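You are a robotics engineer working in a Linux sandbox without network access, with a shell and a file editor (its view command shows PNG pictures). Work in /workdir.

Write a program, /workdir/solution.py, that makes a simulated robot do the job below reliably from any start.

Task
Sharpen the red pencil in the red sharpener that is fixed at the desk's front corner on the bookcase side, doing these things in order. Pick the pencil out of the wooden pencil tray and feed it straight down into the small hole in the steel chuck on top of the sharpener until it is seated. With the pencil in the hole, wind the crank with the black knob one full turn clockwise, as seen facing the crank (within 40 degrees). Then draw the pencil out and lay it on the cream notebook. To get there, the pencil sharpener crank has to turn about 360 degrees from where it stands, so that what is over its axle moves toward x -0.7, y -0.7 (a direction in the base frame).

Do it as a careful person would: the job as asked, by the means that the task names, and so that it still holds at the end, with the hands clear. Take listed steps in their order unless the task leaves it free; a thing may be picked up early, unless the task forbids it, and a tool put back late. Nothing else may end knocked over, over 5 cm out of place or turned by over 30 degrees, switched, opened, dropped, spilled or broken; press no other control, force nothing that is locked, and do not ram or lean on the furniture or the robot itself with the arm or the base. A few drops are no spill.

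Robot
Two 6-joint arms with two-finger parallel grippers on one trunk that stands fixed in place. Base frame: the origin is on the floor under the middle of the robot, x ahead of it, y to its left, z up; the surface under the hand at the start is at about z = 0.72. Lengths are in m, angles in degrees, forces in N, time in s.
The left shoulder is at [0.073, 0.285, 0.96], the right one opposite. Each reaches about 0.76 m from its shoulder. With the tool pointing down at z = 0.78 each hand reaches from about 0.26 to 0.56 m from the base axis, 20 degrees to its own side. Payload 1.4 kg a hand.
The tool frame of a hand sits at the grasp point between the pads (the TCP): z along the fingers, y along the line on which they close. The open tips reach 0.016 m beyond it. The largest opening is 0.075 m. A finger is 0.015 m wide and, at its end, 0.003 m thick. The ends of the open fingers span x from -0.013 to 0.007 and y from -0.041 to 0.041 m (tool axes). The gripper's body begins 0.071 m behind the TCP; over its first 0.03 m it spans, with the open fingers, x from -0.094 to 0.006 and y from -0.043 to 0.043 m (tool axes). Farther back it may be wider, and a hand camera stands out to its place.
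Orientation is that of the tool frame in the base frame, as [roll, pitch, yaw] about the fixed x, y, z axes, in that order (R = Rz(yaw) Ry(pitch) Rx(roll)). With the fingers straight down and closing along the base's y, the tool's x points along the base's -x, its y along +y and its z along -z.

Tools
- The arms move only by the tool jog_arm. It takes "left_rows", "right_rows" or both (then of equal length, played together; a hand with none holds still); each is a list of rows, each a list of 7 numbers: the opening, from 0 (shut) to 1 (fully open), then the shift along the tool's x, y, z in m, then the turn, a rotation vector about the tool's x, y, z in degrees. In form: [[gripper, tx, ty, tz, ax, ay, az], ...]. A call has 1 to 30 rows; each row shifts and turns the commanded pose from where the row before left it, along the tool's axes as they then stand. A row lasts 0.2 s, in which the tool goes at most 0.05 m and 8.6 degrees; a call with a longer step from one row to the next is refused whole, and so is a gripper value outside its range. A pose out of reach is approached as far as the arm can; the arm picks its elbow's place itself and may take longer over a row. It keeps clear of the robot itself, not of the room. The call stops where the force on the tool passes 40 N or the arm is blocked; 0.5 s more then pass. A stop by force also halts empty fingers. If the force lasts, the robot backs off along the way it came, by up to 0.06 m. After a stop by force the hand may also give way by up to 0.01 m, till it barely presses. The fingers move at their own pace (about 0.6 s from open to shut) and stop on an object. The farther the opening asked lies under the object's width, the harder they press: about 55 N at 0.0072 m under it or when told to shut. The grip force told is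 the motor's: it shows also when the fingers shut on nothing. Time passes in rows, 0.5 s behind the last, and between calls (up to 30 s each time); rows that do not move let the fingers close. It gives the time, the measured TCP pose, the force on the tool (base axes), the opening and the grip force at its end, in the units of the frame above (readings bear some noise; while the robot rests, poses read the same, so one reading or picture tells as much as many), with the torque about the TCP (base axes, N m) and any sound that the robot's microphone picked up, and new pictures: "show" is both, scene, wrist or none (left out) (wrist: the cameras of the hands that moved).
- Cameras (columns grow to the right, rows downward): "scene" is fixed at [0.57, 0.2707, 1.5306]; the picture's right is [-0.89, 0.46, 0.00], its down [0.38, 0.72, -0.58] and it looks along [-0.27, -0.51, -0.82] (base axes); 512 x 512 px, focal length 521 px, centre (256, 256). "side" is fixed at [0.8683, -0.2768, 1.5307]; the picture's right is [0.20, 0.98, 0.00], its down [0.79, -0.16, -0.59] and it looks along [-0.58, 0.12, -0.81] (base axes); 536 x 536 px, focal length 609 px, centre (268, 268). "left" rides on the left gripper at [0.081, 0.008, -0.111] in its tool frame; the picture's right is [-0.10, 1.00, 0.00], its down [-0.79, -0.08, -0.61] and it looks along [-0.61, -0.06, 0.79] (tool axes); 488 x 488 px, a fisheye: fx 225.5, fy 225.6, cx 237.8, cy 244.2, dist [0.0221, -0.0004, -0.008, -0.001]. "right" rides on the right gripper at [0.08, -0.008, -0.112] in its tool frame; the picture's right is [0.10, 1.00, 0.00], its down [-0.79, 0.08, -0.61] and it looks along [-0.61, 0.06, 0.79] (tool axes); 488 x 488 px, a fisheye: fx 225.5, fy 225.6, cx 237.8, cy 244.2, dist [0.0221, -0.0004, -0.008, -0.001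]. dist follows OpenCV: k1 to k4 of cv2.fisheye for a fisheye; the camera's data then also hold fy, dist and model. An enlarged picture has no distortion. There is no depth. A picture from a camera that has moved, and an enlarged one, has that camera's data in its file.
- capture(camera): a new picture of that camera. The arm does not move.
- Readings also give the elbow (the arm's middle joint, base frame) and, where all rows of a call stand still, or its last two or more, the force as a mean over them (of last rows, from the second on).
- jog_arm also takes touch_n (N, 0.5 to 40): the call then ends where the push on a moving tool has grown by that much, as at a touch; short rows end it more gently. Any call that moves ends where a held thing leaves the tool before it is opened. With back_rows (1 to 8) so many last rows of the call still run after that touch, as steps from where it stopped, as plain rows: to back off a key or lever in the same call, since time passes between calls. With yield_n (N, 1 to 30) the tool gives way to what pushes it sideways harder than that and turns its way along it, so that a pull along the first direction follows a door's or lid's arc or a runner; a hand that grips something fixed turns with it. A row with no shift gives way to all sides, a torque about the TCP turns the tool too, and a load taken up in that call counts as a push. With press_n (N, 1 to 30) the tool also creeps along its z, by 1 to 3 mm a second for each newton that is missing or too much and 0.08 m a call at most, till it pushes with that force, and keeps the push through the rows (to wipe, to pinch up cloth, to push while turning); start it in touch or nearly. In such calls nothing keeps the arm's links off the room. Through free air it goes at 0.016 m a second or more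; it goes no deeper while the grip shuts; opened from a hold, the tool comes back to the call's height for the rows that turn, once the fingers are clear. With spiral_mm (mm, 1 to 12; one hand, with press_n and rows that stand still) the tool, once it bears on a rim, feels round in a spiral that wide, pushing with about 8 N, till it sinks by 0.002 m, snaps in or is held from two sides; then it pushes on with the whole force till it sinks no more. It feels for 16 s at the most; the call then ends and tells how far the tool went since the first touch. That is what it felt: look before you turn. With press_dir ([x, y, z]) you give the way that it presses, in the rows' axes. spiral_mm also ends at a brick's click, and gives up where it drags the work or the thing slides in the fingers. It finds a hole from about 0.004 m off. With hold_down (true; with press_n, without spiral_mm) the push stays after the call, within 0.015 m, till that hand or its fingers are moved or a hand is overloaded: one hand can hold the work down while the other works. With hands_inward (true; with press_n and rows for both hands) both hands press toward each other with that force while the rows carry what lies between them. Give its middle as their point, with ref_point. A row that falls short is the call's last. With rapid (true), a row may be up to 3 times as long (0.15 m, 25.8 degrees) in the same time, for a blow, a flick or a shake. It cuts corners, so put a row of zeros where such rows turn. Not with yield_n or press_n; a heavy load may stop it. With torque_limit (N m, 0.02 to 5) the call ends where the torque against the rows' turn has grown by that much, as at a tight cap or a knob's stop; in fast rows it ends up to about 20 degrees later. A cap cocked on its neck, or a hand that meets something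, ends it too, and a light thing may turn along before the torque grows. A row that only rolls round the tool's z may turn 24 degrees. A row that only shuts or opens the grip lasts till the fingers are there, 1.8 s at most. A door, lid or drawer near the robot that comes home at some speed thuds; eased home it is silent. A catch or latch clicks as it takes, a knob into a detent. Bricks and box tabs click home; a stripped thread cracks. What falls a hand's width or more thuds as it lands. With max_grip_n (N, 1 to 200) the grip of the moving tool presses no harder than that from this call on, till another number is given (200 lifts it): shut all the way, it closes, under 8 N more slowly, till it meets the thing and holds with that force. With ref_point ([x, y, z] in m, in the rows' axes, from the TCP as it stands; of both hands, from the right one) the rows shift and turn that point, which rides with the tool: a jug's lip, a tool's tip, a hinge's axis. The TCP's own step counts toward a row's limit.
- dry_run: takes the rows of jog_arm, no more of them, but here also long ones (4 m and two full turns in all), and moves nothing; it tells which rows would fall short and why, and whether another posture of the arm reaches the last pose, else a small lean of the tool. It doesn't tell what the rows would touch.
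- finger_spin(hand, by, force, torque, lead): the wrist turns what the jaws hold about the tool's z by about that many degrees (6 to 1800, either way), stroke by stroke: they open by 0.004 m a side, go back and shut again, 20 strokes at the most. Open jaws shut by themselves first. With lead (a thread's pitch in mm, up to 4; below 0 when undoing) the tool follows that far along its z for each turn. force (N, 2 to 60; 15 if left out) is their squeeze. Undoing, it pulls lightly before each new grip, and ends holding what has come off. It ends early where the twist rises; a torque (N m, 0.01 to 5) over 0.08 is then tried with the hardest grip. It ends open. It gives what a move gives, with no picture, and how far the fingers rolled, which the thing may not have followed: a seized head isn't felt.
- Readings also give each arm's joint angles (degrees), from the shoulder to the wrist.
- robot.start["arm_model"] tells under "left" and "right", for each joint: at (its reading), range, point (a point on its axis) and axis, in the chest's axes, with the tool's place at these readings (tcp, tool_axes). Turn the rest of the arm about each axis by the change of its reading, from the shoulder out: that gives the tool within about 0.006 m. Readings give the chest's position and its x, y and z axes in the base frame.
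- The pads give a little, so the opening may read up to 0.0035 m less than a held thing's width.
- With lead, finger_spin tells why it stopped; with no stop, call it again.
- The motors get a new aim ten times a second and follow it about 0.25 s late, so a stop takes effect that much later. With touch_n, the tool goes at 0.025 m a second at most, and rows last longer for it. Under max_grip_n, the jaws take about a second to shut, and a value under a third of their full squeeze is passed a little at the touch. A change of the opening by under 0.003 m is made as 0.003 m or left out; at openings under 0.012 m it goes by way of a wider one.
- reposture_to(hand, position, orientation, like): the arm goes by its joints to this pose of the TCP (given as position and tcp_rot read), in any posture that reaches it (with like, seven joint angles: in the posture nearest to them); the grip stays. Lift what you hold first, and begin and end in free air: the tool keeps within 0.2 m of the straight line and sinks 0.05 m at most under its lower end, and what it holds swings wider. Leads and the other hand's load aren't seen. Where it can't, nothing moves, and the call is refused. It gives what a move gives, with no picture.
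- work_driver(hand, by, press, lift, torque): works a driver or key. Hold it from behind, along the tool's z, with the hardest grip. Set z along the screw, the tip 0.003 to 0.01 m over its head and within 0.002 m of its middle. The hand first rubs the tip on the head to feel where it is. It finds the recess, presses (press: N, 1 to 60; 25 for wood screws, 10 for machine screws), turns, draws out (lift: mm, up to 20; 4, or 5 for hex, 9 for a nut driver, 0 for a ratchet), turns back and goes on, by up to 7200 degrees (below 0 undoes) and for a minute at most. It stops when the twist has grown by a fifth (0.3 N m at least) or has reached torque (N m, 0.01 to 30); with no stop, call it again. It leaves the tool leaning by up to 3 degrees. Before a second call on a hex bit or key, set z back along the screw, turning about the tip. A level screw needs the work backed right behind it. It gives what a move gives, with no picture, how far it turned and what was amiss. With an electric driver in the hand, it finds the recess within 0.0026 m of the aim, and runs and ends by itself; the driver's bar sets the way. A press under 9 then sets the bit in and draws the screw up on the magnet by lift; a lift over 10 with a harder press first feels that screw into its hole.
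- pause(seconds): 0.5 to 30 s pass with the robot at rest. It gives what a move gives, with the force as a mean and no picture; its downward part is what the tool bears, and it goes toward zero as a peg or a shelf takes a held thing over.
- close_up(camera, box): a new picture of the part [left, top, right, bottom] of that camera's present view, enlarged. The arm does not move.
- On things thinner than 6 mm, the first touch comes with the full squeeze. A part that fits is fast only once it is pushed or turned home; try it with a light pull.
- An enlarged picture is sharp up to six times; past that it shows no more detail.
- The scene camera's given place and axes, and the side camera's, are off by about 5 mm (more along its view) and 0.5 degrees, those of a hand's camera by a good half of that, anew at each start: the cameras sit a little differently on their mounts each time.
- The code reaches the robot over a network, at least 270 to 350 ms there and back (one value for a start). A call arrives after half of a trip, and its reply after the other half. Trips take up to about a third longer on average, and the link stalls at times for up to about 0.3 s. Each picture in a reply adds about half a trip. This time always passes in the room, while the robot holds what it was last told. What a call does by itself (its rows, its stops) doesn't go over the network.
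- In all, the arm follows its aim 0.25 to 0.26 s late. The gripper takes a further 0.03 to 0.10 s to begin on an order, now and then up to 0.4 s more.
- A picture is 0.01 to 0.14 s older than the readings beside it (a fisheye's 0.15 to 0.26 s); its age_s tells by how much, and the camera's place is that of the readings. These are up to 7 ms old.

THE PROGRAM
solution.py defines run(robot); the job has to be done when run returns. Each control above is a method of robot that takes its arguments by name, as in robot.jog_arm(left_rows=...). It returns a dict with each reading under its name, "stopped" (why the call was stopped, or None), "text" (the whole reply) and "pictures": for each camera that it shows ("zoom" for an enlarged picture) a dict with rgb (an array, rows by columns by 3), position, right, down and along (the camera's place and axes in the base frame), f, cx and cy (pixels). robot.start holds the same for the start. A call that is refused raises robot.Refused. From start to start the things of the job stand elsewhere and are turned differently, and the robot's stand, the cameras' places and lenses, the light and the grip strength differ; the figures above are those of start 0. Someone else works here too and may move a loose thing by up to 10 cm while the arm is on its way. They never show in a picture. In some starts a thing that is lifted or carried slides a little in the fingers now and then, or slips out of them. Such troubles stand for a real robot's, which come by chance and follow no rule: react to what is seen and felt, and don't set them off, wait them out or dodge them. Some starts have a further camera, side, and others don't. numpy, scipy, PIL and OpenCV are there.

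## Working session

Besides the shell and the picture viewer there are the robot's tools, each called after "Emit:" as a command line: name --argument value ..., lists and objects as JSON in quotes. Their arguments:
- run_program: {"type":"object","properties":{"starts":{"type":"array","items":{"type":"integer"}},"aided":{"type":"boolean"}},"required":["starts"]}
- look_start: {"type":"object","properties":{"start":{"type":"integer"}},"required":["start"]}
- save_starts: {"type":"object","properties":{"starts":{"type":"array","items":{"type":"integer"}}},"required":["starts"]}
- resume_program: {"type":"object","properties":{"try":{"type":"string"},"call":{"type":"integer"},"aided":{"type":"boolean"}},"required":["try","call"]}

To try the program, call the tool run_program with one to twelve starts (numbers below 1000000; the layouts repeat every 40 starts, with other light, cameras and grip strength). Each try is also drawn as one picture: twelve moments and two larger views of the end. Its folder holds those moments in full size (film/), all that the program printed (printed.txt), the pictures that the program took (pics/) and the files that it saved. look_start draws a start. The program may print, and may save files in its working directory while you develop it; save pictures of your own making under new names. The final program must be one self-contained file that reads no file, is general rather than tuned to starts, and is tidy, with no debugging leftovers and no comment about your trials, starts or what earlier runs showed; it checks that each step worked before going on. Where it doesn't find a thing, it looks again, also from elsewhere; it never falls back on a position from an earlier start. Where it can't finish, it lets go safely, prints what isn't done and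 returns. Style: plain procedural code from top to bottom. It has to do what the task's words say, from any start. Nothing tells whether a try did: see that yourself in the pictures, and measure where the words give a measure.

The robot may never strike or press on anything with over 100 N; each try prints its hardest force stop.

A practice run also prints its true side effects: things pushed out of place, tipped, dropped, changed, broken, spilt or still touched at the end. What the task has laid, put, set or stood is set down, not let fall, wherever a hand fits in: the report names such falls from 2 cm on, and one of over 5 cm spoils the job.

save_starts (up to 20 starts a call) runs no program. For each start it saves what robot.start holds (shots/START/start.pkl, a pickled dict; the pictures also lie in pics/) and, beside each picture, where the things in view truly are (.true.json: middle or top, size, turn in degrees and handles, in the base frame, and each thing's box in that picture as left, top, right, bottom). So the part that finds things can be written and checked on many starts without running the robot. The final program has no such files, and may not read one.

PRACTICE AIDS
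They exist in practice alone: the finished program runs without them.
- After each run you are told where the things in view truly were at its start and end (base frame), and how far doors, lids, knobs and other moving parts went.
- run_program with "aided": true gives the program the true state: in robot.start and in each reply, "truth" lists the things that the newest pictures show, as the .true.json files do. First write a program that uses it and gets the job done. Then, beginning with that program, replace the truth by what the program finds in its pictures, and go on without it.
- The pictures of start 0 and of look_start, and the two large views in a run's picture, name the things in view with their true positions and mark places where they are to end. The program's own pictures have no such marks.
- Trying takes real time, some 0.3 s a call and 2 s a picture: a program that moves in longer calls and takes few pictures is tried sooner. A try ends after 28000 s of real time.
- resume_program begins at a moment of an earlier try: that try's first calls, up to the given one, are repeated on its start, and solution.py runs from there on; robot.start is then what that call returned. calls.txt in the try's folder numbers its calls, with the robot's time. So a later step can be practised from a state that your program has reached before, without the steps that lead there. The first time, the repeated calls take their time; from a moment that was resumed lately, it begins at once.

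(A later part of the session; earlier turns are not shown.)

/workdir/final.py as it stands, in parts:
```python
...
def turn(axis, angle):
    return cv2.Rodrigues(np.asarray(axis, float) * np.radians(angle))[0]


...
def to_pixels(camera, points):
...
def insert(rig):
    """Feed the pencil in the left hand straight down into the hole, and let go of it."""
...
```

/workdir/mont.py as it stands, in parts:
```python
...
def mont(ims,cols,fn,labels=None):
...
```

```bash
cd /workdir && cut -c1-250 runs/008_start6/printed.txt
```

```text
   0.0  mount_error [-0.0018,0.0002,0.0005]
   0.0  mount_error [-0.0038,-0.001,0.0015]
   0.0  find_hole scene [0.5122,0.0379,0.842] score 1.35 | top=[0.516, 0.035, 0.802] yaw=-135.0
   0.0  > pick_up
   1.6    grip right 1.0 0.075 0.2 [0.1, 0.0, 0.1]
   1.6    > locate_pencil
   1.6      find_red_bar scene ([0.5733,-0.2564,0.7275] [-0.7071,-0.7071,0.]) score 0.61 | centre=[0.573, -0.268, 0.728] yaw=-135.0 tilt=90 foot_top_z=[0.724, 0.731]
   1.6      trace_shaft scene [[0.5223,-0.3086,0.7275],[0.6216,-0.2057,0.7275]] score 0.61 | centre=[0.573, -0.268, 0.728] yaw=-135.0 tilt=90 foot_top_z=[0.724, 0.731]
   1.6      cone_contrast 1.012
   1.6      cone_contrast 0.3658
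   7.2      move right [0.5477,-0.2823,0.89] err [ 0.5 -1.5  4.7] 1.1deg  F [-11.6, -0.5, -2.5] w 0.075 q [  4  51  49  69  85 -40]
   7.2      look right E [-1.7  1.6  1.6]
   7.2      find_red_bar right ([0.5862,-0.2544,0.7275] [-0.7071,-0.7071,0.]) score 1.00 | centre=[0.573, -0.268, 0.728] yaw=-135.0 tilt=90 foot_top_z=[0.724, 0.731]
   7.2      trace_shaft right [[0.5208,-0.3187,0.7275],[0.6328,-0.2066,0.7275]] score 1.00 | centre=[0.573, -0.268, 0.728] yaw=-135.0 tilt=90 foot_top_z=[0.724, 0.731]
   7.2      cone_contrast 0.894
   7.2      cone_contrast 0.0175
  12.5    move right [0.5457,-0.2938,0.7892] err [0.4 0.5 1.7] 0.4deg  F [-0.1, 0.8, 0.0] w 0.0177 q [ -1  48  79  36  74 -42]
  12.5    look right E [-2.   1.5  1.8]
  12.5    find_red_bar right ([0.5699,-0.2746,0.7275] [-0.7984,-0.6022,0.]) score 1.00 | centre=[0.573, -0.268, 0.728] yaw=-135.0 tilt=90 foot_top_z=[0.724, 0.731]
  12.5    trace_shaft right [[0.5305,-0.3126,0.7275],[0.583,-0.2598,0.7275]] score 1.00 | centre=[0.573, -0.268, 0.728] yaw=-135.0 tilt=90 foot_top_z=[0.724, 0.731]
  18.1    move right [0.5553,-0.2876,0.7622] err [ 0.7  0.6 -0. ] 0.2deg  F [-1.3, 1.4, 1.2] w 0.0177 q [  0  54  77  33  74 -42]
  18.1    look right E [-1.9  1.5  1.6]
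  18.1    find_red_bar right ([0.5771,-0.2653,0.7275] [-0.7974,-0.6035,0.]) score 1.00 | centre=[0.573, -0.268, 0.728] yaw=-135.0 tilt=90 foot_top_z=[0.724, 0.731]
  18.1    trace_shaft right [[0.5156,-0.3172,0.7275],[0.5921,-0.252,0.7275]] score 1.00 | centre=[0.573, -0.268, 0.728] yaw=-135.0 tilt=90 foot_top_z=[0.724, 0.731]
  25.7    move right [0.5424,-0.2944,0.7592] err [ 1.3 -0.4  0.8] 0.3deg  F [2.6, 0.1, -1.8] w 0.0177 q [ -1  51  83  29  75 -38]
  25.7    look right E [-1.9  1.6  1.5]
  25.7    find_red_bar right ([0.5659,-0.2738,0.7275] [-0.8444,-0.5358,0.]) score 1.00 | centre=[0.57, -0.267, 0.728] yaw=-137.0 tilt=90 foot_top_z=[0.724, 0.731]
  25.7    trace_shaft right [[0.5275,-0.3072,0.7275],[0.5794,-0.2579,0.7275]] score 1.00 | centre=[0.57, -0.267, 0.728] yaw=-137.0 tilt=90 foot_top_z=[0.724, 0.731]
  33.1    move right [0.5531,-0.2829,0.7592] err [ 0.2 -0.1 -2.3] 0.1deg  F [5.6, 0.2, -1.8] w 0.0177 q [  0  54  78  31  75 -40]
  33.1    look right E [-1.7  1.8  1.2]
  33.1    find_red_bar right ([0.5754,-0.2611,0.7275] [-0.8137,-0.5813,0.]) score 1.00 | centre=[0.57, -0.267, 0.728] yaw=-137.0 tilt=90 foot_top_z=[0.724, 0.731]
  33.1    trace_shaft right [[0.5138,-0.3105,0.7275],[0.5911,-0.2487,0.7275]] score 1.00 | centre=[0.57, -0.267, 0.728] yaw=-137.0 tilt=90 foot_top_z=[0.724, 0.731]
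  36.5    move right [0.5414,-0.2887,0.7192] err [ 8.3  4.3 27.7] 0.5deg touch F [2.2, -0.3, -0.4] w 0.0177 q [  0  54  81  28  75 -40]
  37.8    grip right 0 0.0057 51.1 [0.4, -1.8, -1.3]
  37.8    take_pencil None held ([0.5128,-0.3137,0.7332] [-0.7812,-0.6243,0.]) in tool ([0.0488,0.0034,-0.0034] [0.935,0.0792,-0.3458]) | centre=[0.569, -0.265, 0.728] yaw=-48.0 tilt=90 foot_top_z=[0.724, 0.731]
  39.6    move right [0.5494,-0.2841,0.7869] err [-4.5 -0.2 -7.8] 1.2deg  F [-0.2, 0.5, -2.2] w 0.0056 q [  0  50  79  35  75 -40]
  41.2    move right [0.5147,-0.2861,0.88] err [ 0.5 -0.5  1. ] 0.3deg  F [-0.9, 1.7, -2.6] w 0.0056 q [  0  36  80  48  75 -40]
  41.2  > hand_over
  43.3    move right [0.419,-0.1403,0.9137] err [1.6 0.1 2.3] 0.8deg  F [4.8, 1.3, 0.9] w 0.0056 q [ 23  17 100  41  82 -24]
  43.3    look right E [-2.8  0.7  1.6]
  46.8    move left [0.454,-0.0178,0.9324] err [ 0.9 -1.7  4.3] 1.0deg  F [0.8, 0.3, 1.3] w 0.053 q [ 21  33 106 -14  41  74]
  46.8    look left E [ 0.2 -1.3 -0.3]
  46.8    find_red_bar left ([0.4689,-0.0878,0.8958] [-0.7042,-0.7096,-0.0236]) score 1.00 | centre=[0.439, -0.124, 0.896] yaw=-62.0 tilt=91 foot_top_z=[0.891, 0.9]
  46.8    trace_shaft left [[0.3995,-0.1622,0.9003],[0.4946,-0.0609,0.8949]] score 1.00 | centre=[0.439, -0.124, 0.896] yaw=-62.0 tilt=91 foot_top_z=[0.891, 0.9]
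  49.7    move left [0.4613,-0.062,0.9068] err [ 1.4 -0.   0.3] 0.1deg  F [1.1, 1.3, 1.8] w 0.053 q [ 26  42 103 -24  43  84]
  49.7    look left E [-0.1 -1.6  0. ]
  49.7    find_red_bar left ([0.4501,-0.1084,0.8977] [-0.7077,-0.7052,-0.0423]) score 1.00 | centre=[0.439, -0.124, 0.896] yaw=-76.0 tilt=91 foot_top_z=[0.891, 0.901]
  49.7    trace_shaft left [[0.3983,-0.1636,0.9005],[0.493,-0.0633,0.8962]] score 1.00 | centre=[0.439, -0.124, 0.896] yaw=-76.0 tilt=91 foot_top_z=[0.891, 0.901]
  51.5    move left [0.4662,-0.0916,0.8974] err [-0.5  0.1  1.1] 0.5deg  F [-4.8, 4.3, 2.2] w 0.053 q [ 29  46  98 -24  46  85]
  53.0    grip left 0 0.007 50.5 [-2.9, 2.2, 0.8]
  53.0    take_pencil None held ([0.3852,-0.1774,0.9011] [-0.6864,-0.7265,0.0313]) in tool ([0.1023,0.0007,0.0584] [0.8674,0.0014,0.4976]) | centre=[0.44, -0.124, 0.896] yaw=-58.0 tilt=90 foot_top_z=[0.892, 0.9]
  54.7    grip right 0.4 0.0295 0.1 [2.6, 0.7, 0.2]
  56.5    move right [0.4019,-0.1566,0.9815] err [-2.2  0.3 -3.9] 0.7deg  F [-0.4, 0.5, -1.5] w 0.0295 q [ 22  10  94  54  82 -25]
  56.5  > insert
  60.2    move left [0.512,0.0373,1.0098] err [ 0.6 -3.  -9.4] 1.3deg  F [3.5, -3.3, 1.3] w 0.007 q [26 18 95 10 73 -9]
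  62.0    move right [0.464,-0.0455,0.993] err [-0.5 -3.7  9.8] 0.8deg  F [1.2, -0.8, 0.2] w 0.0745 q [ 26  18  87  35  68 -24]
  62.0    look right E [-3.   0.1  0.6]
  62.0    find_hole right [0.5177,0.0489,0.842] score 1.53 | top=[0.516, 0.035, 0.802] yaw=-135.0
  64.1    move left [0.5175,0.0483,0.9898] err [0.5 1.5 1.8] 0.4deg  F [6.7, -4.3, 1.4] w 0.007 q [ 24  18  99   6  72 -10]
  64.1    look left E [ 0.1 -1.1 -0.6]
  64.1    find_red_bar right ([0.5182,0.0505,0.9318] [-0.0382,0.0222,-0.999]) score 1.00 | centre=[0.519, 0.044, 0.953] yaw=19.0 tilt=3 foot_top_z=[0.874, 1.031]
  64.1    trace_shaft right [[0.52,0.0496,0.8921],[0.5168,0.0511,0.961]] score 1.00 | centre=[0.519, 0.044, 0.953] yaw=19.0 tilt=3 foot_top_z=[0.874, 1.031]
  64.1    find_red_bar left ([0.5167,0.0493,0.9693] [0.1235,0.1201,-0.9851]) score 1.00 | centre=[0.519, 0.044, 0.953] yaw=19.0 tilt=3 foot_top_z=[0.874, 1.031]
  64.1    trace_shaft left [[0.5192,0.0525,0.892],[0.518,0.0498,1.0261]] score 1.00 | centre=[0.519, 0.044, 0.953] yaw=19.0 tilt=3 foot_top_z=[0.874, 1.031]
  64.1    find_hole left [0.519,0.0391,0.842] score 1.26 | top=[0.516, 0.035, 0.802] yaw=-135.0
  64.1    aim_pencil 0.009389 held ([0.5253,0.046,0.8752] [0.0462,-0.0221,-0.9987]) in tool ([0.0964,0.0028,0.0656] [0.8371,0.0197,0.5466]) | centre=[0.519, 0.044, 0.953] yaw=19.0 tilt=3 foot_top_z=[0.874, 1.031]
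  68.9    move left [0.517,0.0403,0.9767] err [ 0.7 -0.5 -0.2] 0.0deg  F [-3.1, 1.0, -0.4] w 0.007 q [25 21 96  8 73 -9]
  68.9    look left E [ 0.1 -1.1 -0.5]
  68.9    find_red_bar right ([0.5183,0.0484,0.9048] [-0.0931,0.0493,-0.9944]) score 1.00 | centre=[0.517, 0.036, 0.938] yaw=20.0 tilt=1 foot_top_z=[0.859, 1.017]
  68.9    trace_shaft right [[0.5186,0.0482,0.8726],[0.5184,0.0484,0.9476]] score 1.00 | centre=[0.517, 0.036, 0.938] yaw=20.0 tilt=1 foot_top_z=[0.859, 1.017]
  68.9    find_red_bar left ([0.5191,0.0382,0.9138] [0.0513,0.0464,-0.9976]) score 1.00 | centre=[0.518, 0.036, 0.938] yaw=20.0 tilt=1 foot_top_z=[0.859, 1.017]
  68.9    trace_shaft left [[0.5189,0.038,0.8711],[0.5197,0.0387,0.9401]] score 1.00 | centre=[0.518, 0.036, 0.938] yaw=20.0 tilt=1 foot_top_z=[0.859, 1.017]
  68.9    find_hole left [0.5181,0.0379,0.842] score 1.34 | top=[0.516, 0.035, 0.802] yaw=-135.0
  68.9    aim_pencil 0.001233 held ([0.5193,0.0374,0.8594] [-0.0047,-0.0175,-0.9998]) in tool ([0.0964,0.0018,0.0664] [0.8319,0.0046,0.5548]) | centre=[0.518, 0.036, 0.938] yaw=20.0 tilt=1 foot_top_z=[0.859, 1.017]
  74.9    move left [0.516,0.0382,0.9731] err [ 0.2 -0.2 -0.6] 0.4deg  F [2.1, -0.8, 1.9] w 0.007 q [ 26  21  96   9  74 -10]
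  74.9    look left E [ 0.  -1.  -0.4]
  74.9    find_red_bar right ([0.5178,0.049,0.9075] [-0.1077,0.0615,-0.9923]) score 1.00 | centre=[0.516, 0.036, 0.934] yaw=20.0 tilt=0 foot_top_z=[0.855, 1.012]
  74.9    trace_shaft right [[0.5176,0.0493,0.868],[0.5177,0.0489,0.9435]] score 1.00 | centre=[0.516, 0.036, 0.934] yaw=20.0 tilt=0 foot_top_z=[0.855, 1.012]
  74.9    find_red_bar left ([0.5179,0.0376,0.9064] [0.0649,0.0624,-0.9959]) score 1.00 | centre=[0.516, 0.036, 0.934] yaw=20.0 tilt=0 foot_top_z=[0.855, 1.012]
  74.9    trace_shaft left [[0.5184,0.0382,0.8657],[0.5184,0.0379,0.9352]] score 1.00 | centre=[0.516, 0.036, 0.934] yaw=20.0 tilt=0 foot_top_z=[0.855, 1.012]
  74.9    find_hole left [0.5175,0.0376,0.842] score 1.32 | top=[0.516, 0.035, 0.802] yaw=-135.0
  74.9    aim_pencil 0.001336 held ([0.5178,0.039,0.8549] [-0.0018,0.0065,-1.]) in tool ([0.0974,0.002,0.0659] [0.8334,0.0049,0.5526]) | centre=[0.516, 0.036, 0.934] yaw=20.0 tilt=0 foot_top_z=[0.855, 1.012]
  82.9    move left [0.5157,0.0375,0.9716] err [ 0.1 -0.5  0.2] 0.1deg  F [2.5, -0.6, -0.9] w 0.007 q [ 26  21  97   8  74 -10]
  82.9    look left E [ 0.  -1.2 -0.4]
  82.9    find_red_bar right ([0.5179,0.0483,0.8992] [-0.121,0.0638,-0.9906]) score 1.00 | centre=[0.516, 0.035, 0.933] yaw=20.0 tilt=0 foot_top_z=[0.854, 1.011]
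  82.9    trace_shaft right [[0.5179,0.0483,0.8667],[0.518,0.0483,0.9427]] score 1.00 | centre=[0.516, 0.035, 0.933] yaw=20.0 tilt=0 foot_top_z=[0.854, 1.011]
  82.9    find_red_bar left ([0.5179,0.0373,0.9072] [0.0669,0.0568,-0.9961]) score 1.00 | centre=[0.516, 0.035, 0.933] yaw=20.0 tilt=0 foot_top_z=[0.854, 1.011]
  82.9    trace_shaft left [[0.5181,0.0374,0.8665],[0.5181,0.0375,0.9345]] score 1.00 | centre=[0.516, 0.035, 0.933] yaw=20.0 tilt=0 foot_top_z=[0.854, 1.011]
  82.9    find_hole left [0.5187,0.0368,0.842] score 1.31 | top=[0.516, 0.035, 0.802] yaw=-135.0
  82.9    aim_pencil 0.0004578 held ([0.519,0.0364,0.854] [-0.0018,0.0015,-1.]) in tool ([0.0968,0.0024,0.0671] [0.836,0.0042,0.5487]) | centre=[0.516, 0.035, 0.933] yaw=20.0 tilt=0 foot_top_z=[0.854, 1.011]
  87.5    move left [0.5153,0.0376,0.9648] err [-0.4 -0.4  0.1] 0.3deg  F [2.3, 0.1, 2.9] w 0.007 q [ 26  21  99   6  74 -10]
  89.1    move left [0.5153,0.0376,0.9558] err [0.2 0.2 3.9] 0.5deg  F [-0.6, 0.7, 1.2] w 0.007 q [ 26  21 100   4  74 -10]
  91.0    move left [0.5153,0.0376,0.9448] err [ 0.4 -0.9  1. ] 0.4deg  F [1.0, -0.4, 3.6] w 0.007 q [ 26  22 101   2  74 -10]
  93.3    move left [0.5153,0.0376,0.8948] err [ 2.1 -2.5 51.2] 1.9deg touch F [-1.0, -0.4, 1.0] w 0.0069 q [ 26  22 102  -1  73 -10]
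Trouble with feeding the pencil into the sharpener: the pencil did not seat.
  93.3  > get_clear
  94.4    grip right 1.0 0.0745 0.0 [-0.2, -0.4, 0.2]
  96.1    move right [0.4464,-0.0769,1.04] err [-0.2  1.4 -9.1] 1.2deg  F [-0.4, 0.3, -2.5] w 0.0745 q [ 24  12  87  42  66 -26]
  98.2    move left [0.5175,0.0351,0.996] err [ -1.1   0.4 -11.7] 1.0deg  F [-0.2, 1.0, -2.6] w 0.0069 q [ 26  20  96   9  73 -10]
  98.2  > insert
  99.2    move left [0.5143,0.0497,1.0098] err [ 0.  -2.2  2.2] 0.2deg  F [-0.6, -1.3, -2.4] w 0.0069 q [ 25  18  92  16  73 -11]
 100.7    move right [0.4696,-0.0345,0.993] err [-2.7 -1.8  9.5] 0.8deg  F [-5.6, -2.7, -2.6] w 0.0745 q [ 27  20  84  36  67 -24]
 100.7    look right E [-3.  -0.   0.7]
 100.7    find_hole right [0.5181,0.0489,0.842] score 1.52 | top=[0.516, 0.035, 0.802] yaw=-135.0
 104.1    move left [0.5147,0.0497,0.9898] err [-0.8  0.2  3.4] 0.4deg  F [-4.8, 2.0, -0.5] w 0.0069 q [ 24  18  96  11  73 -11]
 104.1    look left E [ 0.1 -1.1 -0.5]
 104.1    find_red_bar right ([0.509,0.0536,0.9309] [-0.1192,0.0643,-0.9908]) score 1.00 | centre=[0.513, 0.047, 0.955] yaw=22.0 tilt=3 foot_top_z=[0.876, 1.034]
 104.1    trace_shaft right [[0.5077,0.0543,0.8974],[0.5099,0.0531,0.9619]] score 1.00 | centre=[0.513, 0.047, 0.955] yaw=22.0 tilt=3 foot_top_z=[0.876, 1.034]
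 104.1    find_red_bar left ([0.5167,0.0483,0.9234] [0.0691,0.0576,-0.9959]) score 1.00 | centre=[0.513, 0.047, 0.955] yaw=22.0 tilt=3 foot_top_z=[0.876, 1.034]
 104.1    trace_shaft left [[0.5176,0.0489,0.8824],[0.5173,0.049,0.9554]] score 1.00 | centre=[0.513, 0.047, 0.955] yaw=22.0 tilt=3 foot_top_z=[0.876, 1.034]
 104.1    find_hole left [0.5185,0.0391,0.842] score 1.36 | top=[0.516, 0.035, 0.802] yaw=-135.0
 104.1    aim_pencil 0.01687 held ([0.5124,0.0548,0.8776] [-0.0271,0.034,-0.9991]) in tool ([0.0994,0.0026,0.0593] [0.8605,0.0064,0.5093]) | centre=[0.513, 0.047, 0.955] yaw=22.0 tilt=3 foot_top_z=[0.876, 1.034]
 112.2    move left [0.5169,0.0381,0.9757] err [ 0.4  0.4 -2. ] 0.3deg  F [0.0, -0.2, -1.1] w 0.0069 q [ 25  20 100   3  73  -9]
 112.2    look left E [ 0.1 -1.2 -0.5]
 112.2    find_red_bar right ([0.5189,0.0492,0.9069] [-0.1076,0.0602,-0.9924]) score 1.00 | centre=[0.517, 0.036, 0.935] yaw=23.0 tilt=0 foot_top_z=[0.857, 1.014]
 112.2    trace_shaft right [[0.5189,0.0494,0.8692],[0.5192,0.049,0.9462]] score 1.00 | centre=[0.517, 0.036, 0.935] yaw=23.0 tilt=0 foot_top_z=[0.857, 1.014]
 112.2    find_red_bar left ([0.5181,0.039,0.9039] [0.0646,0.0615,-0.996]) score 1.00 | centre=[0.517, 0.036, 0.935] yaw=23.0 tilt=0 foot_top_z=[0.857, 1.014]
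 112.2    trace_shaft left [[0.5186,0.0395,0.8689],[0.5187,0.0394,0.9379]] score 1.00 | centre=[0.517, 0.036, 0.935] yaw=23.0 tilt=0 foot_top_z=[0.857, 1.014]
 112.2    find_hole left [0.5185,0.0374,0.842] score 1.31 | top=[0.516, 0.035, 0.802] yaw=-135.0
 112.2    aim_pencil 0.001401 held ([0.5195,0.0384,0.8563] [-0.0043,0.0043,-1.]) in tool ([0.1,0.002,0.0614] [0.8626,0.0044,0.5059]) | centre=[0.517, 0.036, 0.935] yaw=23.0 tilt=0 foot_top_z=[0.857, 1.014]
 119.1    move left [0.5158,0.038,0.9734] err [ 0.1 -0.2 -0.2] 0.2deg  F [4.5, -1.6, -0.5] w 0.0069 q [ 25  19 101   2  73  -9]
 119.1    look left E [ 0.1 -1.1 -0.4]
 119.1    find_red_bar right ([0.5181,0.0487,0.9069] [-0.1059,0.0556,-0.9928]) score 1.00 | centre=[0.516, 0.035, 0.934] yaw=23.0 tilt=0 foot_top_z=[0.856, 1.013]
 119.1    trace_shaft right [[0.5182,0.0486,0.8679],[0.5181,0.0487,0.9444]] score 1.00 | centre=[0.516, 0.035, 0.934] yaw=23.0 tilt=0 foot_top_z=[0.856, 1.013]
 119.1    find_red_bar left ([0.5183,0.0368,0.9068] [0.0668,0.0566,-0.9962]) score 1.00 | centre=[0.516, 0.035, 0.934] yaw=23.0 tilt=0 foot_top_z=[0.856, 1.013]
 119.1    trace_shaft left [[0.5187,0.037,0.8671],[0.5186,0.0371,0.9361]] score 1.00 | centre=[0.516, 0.035, 0.934] yaw=23.0 tilt=0 foot_top_z=[0.856, 1.013]
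 119.1    find_hole left [0.5185,0.0374,0.842] score 1.30 | top=[0.516, 0.035, 0.802] yaw=-135.0
 119.1    aim_pencil 0.0003306 held ([0.5186,0.0371,0.8556] [0.0006,-0.002,-1.]) in tool ([0.1004,0.0019,0.0613] [0.8628,0.0031,0.5055]) | centre=[0.516, 0.035, 0.934] yaw=23.0 tilt=0 foot_top_z=[0.856, 1.013]
 125.9    move left [0.5159,0.0379,0.9646] err [-0.3  0.3 -1. ] 0.1deg  F [-2.3, 2.2, 1.7] w 0.0069 q [ 25  20 102   0  73  -9]
 127.4    move left [0.5159,0.0379,0.9556] err [ 1.  -0.5 -0.1] 0.1deg  F [-2.1, 1.1, 1.0] w 0.0069 q [ 25  21 103  -1  73  -9]
 129.0    move left [0.5159,0.0379,0.9446] err [0.4 0.  2.1] 0.2deg  F [-0.1, 0.0, 1.9] w 0.0069 q [ 25  22 104  -3  73  -9]
 132.8    move left [0.5159,0.0379,0.8946] err [ 1.2 -0.8 24.2] 0.4deg touch F [-2.0, 0.0, -0.8] w 0.0069 q [ 25  24 108 -10  73  -9]
 134.0    grip left 0.5 0.038 0.1 [-1.5, 0.2, -0.7]
 136.4    move left [0.4526,0.1015,0.9179] err [-1.1 -0.2 -3.3] 1.3deg  F [5.6, -2.9, -1.0] w 0.038 q [ 20   8 129 -12  70 -12]
 136.4  look right E [-3.  -0.   0.7]
 136.4  find_red_bar right ([0.5136,0.0513,0.8948] [0.0309,-0.0163,-0.9994]) score 1.00 | centre=[0.514, 0.04, 0.88] yaw=23.0 tilt=5 foot_top_z=[0.802, 0.959]
 136.4  trace_shaft right [[0.5183,0.0488,0.8378],[0.5106,0.0529,0.9665]] score 1.00 | centre=[0.514, 0.04, 0.88] yaw=23.0 tilt=5 foot_top_z=[0.802, 0.959]
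 136.4  pencil_stands True
 136.4  > wind_crank
 138.4    move left [0.4125,0.1435,0.856] err [ 4.4 -1.3  7.5] 1.2deg  F [1.5, -0.2, 2.3] w 0.0749 q [ 15   8 146 -32  64 -16]
 138.4    look left E [ 0.  -1.5 -0.3]
 138.4    find_knob left [0.4337,0.0728,0.783] score 1.00 | centre=[0.449, 0.067, 0.786] now=0.0 handles=[[0.433, 0.068, 0.786]]
 138.4    spot_knob (4.899 [0.4337,0.0728,0.783])
 138.4    > stroke
 143.2      move left [0.3952,0.1112,0.8084] err [-2.4  2.3 -1.8] 0.9deg  F [0.9, 1.0, 2.6] w 0.0489 q [ 11  38 152 -68  59  76]
 146.3      move left [0.4337,0.0728,0.783] err [-0.3 -0.1 -0.6] 0.4deg  F [-1.8, 1.6, 2.3] w 0.0489 q [ 17  48 139 -68  64  80]
 148.8      grip left 0 0.0273 11.7 [-2.3, 1.1, 1.1]
 156.9      grip left 0.8 0.0602 0.2 [1.5, -0.3, 0.1]
 158.5      move left [0.4443,0.1581,0.8134] err [-1.7  1.7 -5.7] 1.5deg  F [1.2, -2.1, -3.6] w 0.0602 q [  15   36  154  -69   63 -105]
 162.2    move left [0.4125,0.1435,0.856] err [-2.2  0.5 -0. ] 1.0deg  F [0.7, -1.6, -2.9] w 0.075 q [ 15   9 148 -32  64 -16]
 162.2    look left E [ 0.1 -1.4 -0.4]
 162.2    find_knob left [0.4825,0.1216,0.79] score 1.00 | centre=[0.484, 0.102, 0.791] now=190.7 handles=[[0.483, 0.118, 0.793]]
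 162.2    spot_knob (-173.3 [0.4825,0.1216,0.79])
 162.2    > stroke
 166.8      move left [0.444,0.16,0.8154] err [ 2.  -0.5  4.4] 0.1deg  F [-2.9, -0.3, 4.4] w 0.049 q [  1  36 140 -52  51  67]
 169.9      move left [0.4825,0.1216,0.79] err [0.4 0.3 1. ] 0.3deg  F [-1.4, 0.7, 1.9] w 0.049 q [  7  46 130 -55  56  71]
 172.4      grip left 0 0.0273 11.1 [-1.1, 1.1, 2.5]
 180.6      grip left 0.8 0.0599 0.0 [-1.3, -0.8, 3.1]
 182.4      move left [0.3962,0.106,0.8114] err [ -1.7   3.8 -10.3] 2.2deg  F [0.7, -1.7, -4.2] w 0.0599 q [ 31  40 159 -82  78 -94]
 185.9    move left [0.4125,0.1435,0.856] err [-1.3  0.9  0.9] 0.8deg  F [-2.4, 0.2, -1.5] w 0.0749 q [ 15   9 147 -31  64 -16]
 185.9    look left E [ 0.1 -1.4 -0.4]
 185.9    find_knob left [0.4351,0.0742,0.788] score 1.00 | centre=[0.449, 0.067, 0.79] now=350.6 handles=[[0.434, 0.069, 0.792]]
 185.9    spot_knob (-3.468 [0.4351,0.0742,0.788])
 188.1  move right [0.47,-0.0345,0.993] err [-1.2 -0.6  4. ] 0.5deg  F [-4.4, -2.7, -1.0] w 0.0745 q [ 27  21  84  36  67 -24]
 188.1  look right E [-2.9  0.1  0.8]
 188.1  find_hole right [0.5183,0.0483,0.842] score 0.56 | top=[0.516, 0.035, 0.802] yaw=-135.0
 188.1  find_red_bar right ([0.5121,0.0515,0.952] [0.,0.,-1.]) score 1.00 | centre=[0.514, 0.04, 0.88] yaw=23.0 tilt=5 foot_top_z=[0.802, 0.959]
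 188.1  trace_shaft right [[0.5171,0.0489,0.8389],[0.51,0.0527,0.9656]] score 1.00 | centre=[0.514, 0.04, 0.88] yaw=23.0 tilt=5 foot_top_z=[0.802, 0.959]
 188.1  pencil_stands True
 188.1  > draw_out
 191.6    move right [0.4759,0.0058,0.902] err [ 3.1 -0.1  0.9] 0.3deg  F [0.4, -1.0, 4.7] w 0.0374 q [ 32  38 133 -83  78   2]
 191.6    look right E [-2.8  0.2 -0.9]
 191.6    find_red_bar right ([0.5131,0.053,0.9373] [-0.0258,0.0235,-0.9994]) score 1.00 | centre=[0.514, 0.04, 0.88] yaw=23.0 tilt=5 foot_top_z=[0.802, 0.959]
 191.6    trace_shaft right [[0.5166,0.0498,0.8619],[0.5115,0.0544,0.9501]] score 1.00 | centre=[0.514, 0.04, 0.88] yaw=23.0 tilt=5 foot_top_z=[0.802, 0.959]
 195.1    move right [0.5093,0.047,0.902] err [-0.5  0.6 -1.2] 0.4deg  F [-2.6, -2.0, 1.4] w 0.0374 q [ 34  43 120 -75  78   2]
 196.6    grip right 0 0.0048 50.9 [-2.3, -2.3, 0.5]
 196.6    take_pencil None held ([0.52,0.0467,0.8023] [0.0575,-0.0523,-0.997]) in tool ([0.0991,-0.0032,0.0079] [0.9974,-0.0717,0.0089]) | centre=[0.515, 0.036, 0.881] yaw=15.0 tilt=0 foot_top_z=[0.802, 0.959]
 198.5    move right [0.5121,0.0442,0.9214] err [  0.7  -0.1 -10.6] 1.0deg  F [2.5, 0.8, -2.4] w 0.0048 q [ 34  40 120 -71  78   2]
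 200.8    move right [0.5121,0.0442,0.9414] err [-0.4  0.8  0.2] 0.5deg  F [2.5, 0.5, 0.4] w 0.0048 q [ 34  35 120 -67  78   2]
 202.9    move right [0.5121,0.0442,0.9714] err [-3.1  0.7 -3.8] 0.6deg  F [0.5, 0.0, -3.4] w 0.0048 q [ 34  30 120 -62  78   2]
 202.9  > locate_book
 202.9    find_book scene None score 0.54 | centre=[0.482, -0.178, 0.726] yaw=124.0 tilt=0 foot_top_z=[0.72, 0.732]
 202.9    find_book side ([0.4746,-0.1728,0.732] [-0.7986,-0.6018,0.]) score 0.87 | centre=[0.482, -0.178, 0.726] yaw=124.0 tilt=0 foot_top_z=[0.72, 0.732]
 208.2    move right [0.4887,-0.1587,0.89] err [ 1.8  5.  10.1] 1.5deg  F [-11.4, -3.4, -2.6] w 0.0048 q [ 20  54  44  80  87 -26]
 208.2    look right E [-2.   0.8  2.1]
 208.2    find_book right ([0.4824,-0.1782,0.732] [-0.7986,-0.6018,0.]) score 0.87 | centre=[0.482, -0.178, 0.726] yaw=124.0 tilt=0 foot_top_z=[0.72, 0.732]
 208.2  > put_down
 210.2    move right [0.4941,-0.1607,0.8701] err [ 0.8 -3.  -2.9] 0.5deg  F [7.3, 2.9, 1.1] w 0.0048 q [ 20  54  51  74  89 -40]
 212.9    move right [0.4941,-0.1607,0.768] err [ 0.2 -0.1  1.1] 0.2deg  F [0.2, 0.2, 1.6] w 0.0048 q [ 21  59  64  55  89 -40]
 214.8    move right [0.4941,-0.1607,0.718] err [-0.1 -0.6 41.8] 0.1deg touch F [0.1, -1.3, 0.0] w 0.0048 q [ 21  60  65  54  89 -40]
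 216.0    grip right 0.3 0.0227 0.1 [-2.5, -0.4, -0.9]
 218.1    move right [0.4938,-0.1615,0.7995] err [-3.1 -1.6 -7.3] 1.1deg  F [-5.5, -1.4, -1.2] w 0.0227 q [ 21  57  62  60  89 -40]
 219.7    move right [0.4651,-0.1695,0.88] err [3.1 0.5 2.2] 0.8deg  F [4.5, 2.1, -1.1] w 0.0227 q [ 21  45  64  70  89 -40]
 219.7  > locate_book
 219.7    find_book scene None score 0.54 | centre=[0.482, -0.178, 0.726] yaw=124.0 tilt=0 foot_top_z=[0.72, 0.732]
 219.7    find_book side ([0.4767,-0.175,0.732] [-0.8387,-0.5446,0.]) score 0.87 | centre=[0.482, -0.178, 0.726] yaw=124.0 tilt=0 foot_top_z=[0.72, 0.732]
 222.9    move right [0.4909,-0.1608,0.89] err [-1.8  1.8  8.3] 1.0deg  F [-9.8, -3.6, -2.7] w 0.075 q [ 20  53  46  79  88 -23]
 222.9    look right E [-2.1  0.9  2.2]
 222.9    find_book right ([0.4834,-0.1742,0.732] [-0.8387,-0.5446,0.]) score 0.92 | centre=[0.482, -0.178, 0.726] yaw=124.0 tilt=0 foot_top_z=[0.72, 0.732]
 222.9  find_red_bar right ([0.5019,-0.1533,0.7275] [-0.454,-0.891,0.]) score 1.00 | centre=[0.491, -0.172, 0.736] yaw=-28.0 tilt=90 foot_top_z=[0.73, 0.741]
 222.9  trace_shaft right [[0.4617,-0.2263,0.7275],[0.5314,-0.0923,0.7275]] score 1.00 | centre=[0.491, -0.172, 0.736] yaw=-28.0 tilt=90 foot_top_z=[0.73, 0.741]
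 222.9  cone_contrast 0.2714
 222.9  cone_contrast -0.01912
Done: the pencil is sharpened and lies on the notebook.
```

```bash
cd /workdir && cut -c1-250 runs/008_start0/printed.txt | head -50
```

```text
   0.0  mount_error [-0.0023,0.,-0.0065]
   0.0  mount_error [-0.005,0.0032,0.006]
   0.0  find_hole scene [0.5159,-0.0411,0.842] score 0.92 | top=[0.516, -0.035, 0.802] yaw=-135.0
   0.0  > pick_up
   1.6    grip right 1.0 0.0749 0.0 [-0.3, -0.1, 0.2]
   1.6    > locate_pencil
   1.6      find_red_bar scene ([0.567,-0.3879,0.7275] [-0.7071,-0.7071,0.]) score 0.99 | centre=[0.56, -0.388, 0.728] yaw=-135.0 tilt=90 foot_top_z=[0.724, 0.731]
   1.6      trace_shaft scene [[0.5091,-0.4478,0.7275],[0.6175,-0.3384,0.7275]] score 0.99 | centre=[0.56, -0.388, 0.728] yaw=-135.0 tilt=90 foot_top_z=[0.724, 0.731]
   1.6      cone_contrast 1.19
   1.6      cone_contrast 0.1728
   7.1      move right [0.5348,-0.4218,0.89] err [-1.9 -2.2  4.8] 0.7deg  F [-3.6, 0.3, 0.7] w 0.0749 q [-13  60  34  82  82 -57]
   7.1      look right E [-0.6 -2.4  1. ]
   7.1      find_red_bar right ([0.5701,-0.3751,0.7275] [-0.7071,-0.7071,0.]) score 1.00 | centre=[0.56, -0.388, 0.728] yaw=-135.0 tilt=90 foot_top_z=[0.724, 0.731]
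   7.1      trace_shaft right [[0.5172,-0.4304,0.7275],[0.622,-0.3252,0.7275]] score 1.00 | centre=[0.56, -0.388, 0.728] yaw=-135.0 tilt=90 foot_top_z=[0.724, 0.731]
   7.1      cone_contrast 1.763
   7.1      cone_contrast 0.04426
  13.3    move right [0.5421,-0.4055,0.7892] err [-0.5  1.1 -1. ] 0.4deg  F [-3.5, 0.9, -1.4] w 0.0172 q [-14  57  63  52  73 -56]
  13.3    look right E [-0.9 -1.8  1.3]
  13.3    find_red_bar right ([0.5645,-0.3839,0.7275] [-0.7974,-0.6035,0.]) score 1.00 | centre=[0.56, -0.388, 0.728] yaw=-135.0 tilt=90 foot_top_z=[0.724, 0.731]
  13.3    trace_shaft right [[0.5111,-0.4366,0.7275],[0.5767,-0.3707,0.7275]] score 1.00 | centre=[0.56, -0.388, 0.728] yaw=-135.0 tilt=90 foot_top_z=[0.724, 0.731]
  20.8    move right [0.5359,-0.4116,0.7622] err [-2.6  1.1 -1.8] 0.7deg  F [-4.3, 2.0, 0.1] w 0.0172 q [-15  57  69  45  72 -57]
  20.8    look right E [-0.8 -1.7  0.8]
  20.8    find_red_bar right ([0.5583,-0.39,0.7275] [-0.7973,-0.6036,0.]) score 1.00 | centre=[0.56, -0.388, 0.728] yaw=-135.0 tilt=90 foot_top_z=[0.724, 0.731]
  20.8    trace_shaft right [[0.5156,-0.4311,0.7275],[0.5711,-0.3756,0.7275]] score 1.00 | centre=[0.56, -0.388, 0.728] yaw=-135.0 tilt=90 foot_top_z=[0.724, 0.731]
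  26.2    move right [0.5405,-0.4062,0.7592] err [-0.1  0.1  0.4] 0.1deg  F [-0.4, -0.4, 1.6] w 0.0172 q [-14  58  68  45  73 -57]
  26.2    look right E [-0.8 -1.8  0.9]
  26.2    find_red_bar right ([0.5623,-0.3839,0.7275] [-0.799,-0.6014,0.]) score 1.00 | centre=[0.56, -0.388, 0.728] yaw=-135.0 tilt=90 foot_top_z=[0.724, 0.731]
  26.2    trace_shaft right [[0.5001,-0.4365,0.7275],[0.5773,-0.3706,0.7275]] score 1.00 | centre=[0.56, -0.388, 0.728] yaw=-135.0 tilt=90 foot_top_z=[0.724, 0.731]
  32.6    move right [0.5269,-0.4136,0.7592] err [ 0.2 -0.6  0.5] 0.2deg  F [0.1, -0.9, -1.9] w 0.0172 q [-15  55  74  41  74 -53]
  32.6    look right E [-0.8 -1.7  0.9]
  32.6    find_red_bar right ([0.5531,-0.3973,0.7275] [-0.844,-0.5363,0.]) score 1.00 | centre=[0.559, -0.388, 0.728] yaw=-135.0 tilt=90 foot_top_z=[0.724, 0.731]
  32.6    trace_shaft right [[0.5157,-0.4306,0.7275],[0.5656,-0.3808,0.7275]] score 1.00 | centre=[0.559, -0.388, 0.728] yaw=-135.0 tilt=90 foot_top_z=[0.724, 0.731]
  35.2    move right [0.5406,-0.4057,0.7192] err [-12.   -8.9  40.8] 0.3deg touch F [-0.5, 0.6, 0.8] w 0.0172 q [-15  55  74  41  74 -53]
  36.6    grip right 0 0.0 40.9 [0.5, 0.4, 0.6]
Trouble with feeding the pencil into the sharpener: the right hand missed the pencil.
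  36.6  > get_clear
  37.9    grip right 0.15 0.0109 0.0 [0.0, 0.0, -0.3]
  39.6    move right [0.5153,-0.4257,0.8069] err [-0.8  1.2 -6.9] 0.6deg  F [5.6, -1.3, -1.5] w 0.0109 q [-17  49  75  47  74 -54]
  40.6    grip left 1.0 0.0749 0.1 [1.5, 0.1, 0.0]
  41.9    !! time: 41.9 | left_position: [0.2798, 0.0065, 1.0121] | left_tcp_rot: [-177.6, 2.5, 179.9] | left_contact_force: [-0.9, 1.3, -1.6] | left_torque: [-0.19, -0.16, -0.01] | left_gripper_width: 0.0749 | left_finger_force: 0.0 | left_joint ang
  42.9    !! time: 42.9 | left_position: [0.2802, 0.0067, 1.0122] | left_tcp_rot: [-177.6, 2.5, 179.9] | left_contact_force: [0.2, -0.5, -0.8] | left_torque: [-0.16, -0.19, -0.02] | left_gripper_width: 0.0749 | left_finger_force: 0.1 | left_joint ang
  44.0    !! time: 44.0 | left_position: [0.2797, 0.0065, 1.0122] | left_tcp_rot: [-177.6, 2.5, 179.9] | left_contact_force: [1.3, -1.3, 1.2] | left_torque: [-0.19, -0.15, -0.04] | left_gripper_width: 0.0749 | left_finger_force: 0.0 | left_joint angl
  45.0    !! time: 45.0 | left_position: [0.2799, 0.0067, 1.0122] | left_tcp_rot: [-177.6, 2.4, 179.9] | left_contact_force: [0.8, 0.4, -0.4] | left_torque: [-0.18, -0.21, -0.02] | left_gripper_width: 0.0749 | left_finger_force: 0.0 | left_joint angl
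  46.1    !! time: 46.1 | left_position: [0.2793, 0.0073, 1.0109] | left_tcp_rot: [-177.8, 2.3, 179.9] | left_contact_force: [2.4, -1.8, 0.6] | left_torque: [-0.21, -0.18, -0.05] | left_gripper_width: 0.0749 | left_finger_force: 0.0 | left_joint angl
  47.1    !! time: 47.1 | left_position: [0.279, 0.0072, 1.011] | left_tcp_rot: [-177.8, 2.3, 179.8] | left_contact_force: [2.0, -1.6, -0.3] | left_torque: [-0.21, -0.13, -0.04] | left_gripper_width: 0.0749 | left_finger_force: 0.1 | left_joint angle
Traceback (most recent call last):
  File "solution.py", line 842, in run
    task(rig)
    ~~~~^^^^^
  File "solution.py", line 696, in feed_pencil
```

View /workdir/runs/008_start6/film.png

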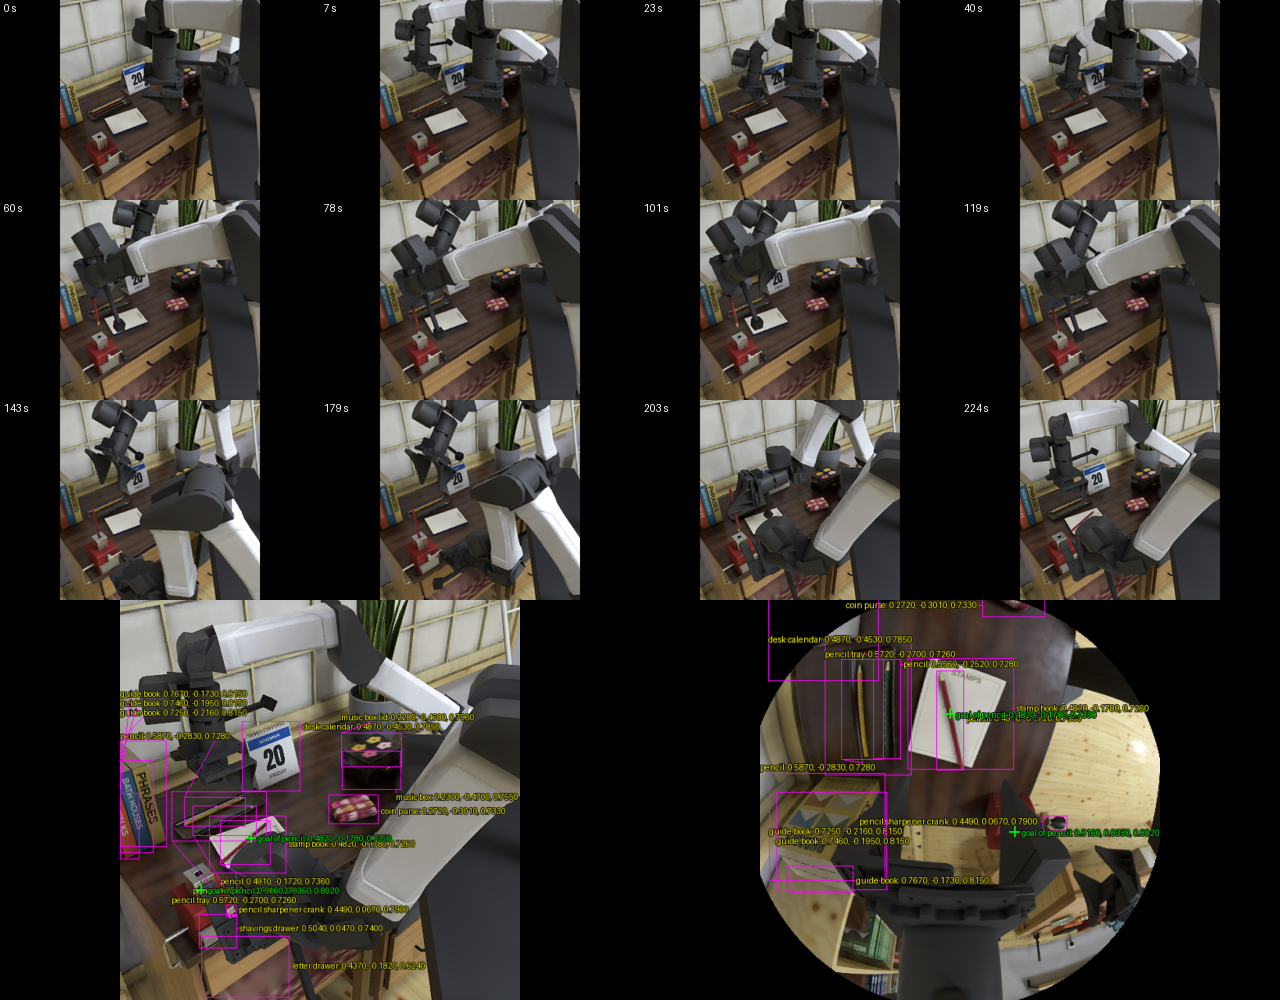

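```bash
cd /workdir && cat > ov.py <<'E'
"""python3 ov.py RUNGLOB t0 t1 [names] -> v/a.png"""
import sys,glob,pickle,numpy as np,cv2,mont
import final as F
def load(p): return pickle.load(open(glob.glob('runs/'+p)[0]+'/log.pkl','rb'))
def draw(L,keep=lambda n,t:True,gamma=0.8):
    ims={};
    for name,t,a,r,T in L:
        if not keep(name,t): continue
        cam=a[0];k=id(cam['rgb'])
        if k not in ims: ims[k]=[(255*(cam['rgb']/255.)**gamma).astype(np.uint8),f'{t} {cam.get("name")}']
        im=ims[k][0];px=lambda X:tuple(np.int32(F.to_pixels(cam,np.array(X))*16))
        if r is None:
            if name!='look': ims[k][1]+=' NO:'+name
            continue
        if name=='trace_shaft':
            for e in r[:2]: cv2.circle(im,px(e),48,(0,255,0),1,cv2.LINE_AA,4)
            cv2.line(im,px(r[0]),px(r[1]),(0,255,0),1,cv2.LINE_AA,4)
        if name=='find_red_bar': cv2.line(im,px(r[0]-.01*r[1]),px(r[0]+.01*r[1]),(0,128,255),1,cv2.LINE_AA,4)
        if name=='find_hole': cv2.polylines(im,[np.array([px(r+.005*(i*F.ALONG+j*F.FRONT)) for i,j in((1,1),(1,-1),(-1,-1),(-1,1))])],True,(0,255,255),1,cv2.LINE_AA,4)
        if name=='find_book': cv2.polylines(im,[np.array([px(r[0]+i*.075*r[1]+j*.055*np.cross(F.UP,r[1])) for i,j in((1,1),(1,-1),(-1,-1),(-1,1))])],True,(0,255,255),1,cv2.LINE_AA,4)
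        if name=='find_knob': cv2.polylines(im,[np.array([px(r+.012*F.turn(F.FRONT,q)@F.UP) for q in range(0,360,20)])],True,(0,255,255),1,cv2.LINE_AA,4)
    return list(ims.values())
if __name__=='__main__':
    t0,t1=float(sys.argv[2]),float(sys.argv[3]);names=sys.argv[4:]
    v=draw(load(sys.argv[1]),lambda n,t:t0<=t<=t1 and (any(k in n for k in names) if names else n!='look'))
    print(len(v));mont.mont([a for a,b in v[:12]],4,'v/a.png',[b for a,b in v])
E
python3 - <<'E'
import os;os.chdir('/workdir');import sys;sys.path.insert(0,'.')
import ov,mont
L=ov.load('008_start6')
v=ov.draw(L,lambda n,t:n!='look' and (5<t<35 or 46<t<50 or 82<t<84 or 188<t<192))
print(len(v));mont.mont([a for a,b in v[:12]],4,'v/a.png',[b for a,b in v])
E
```

```text
13
```

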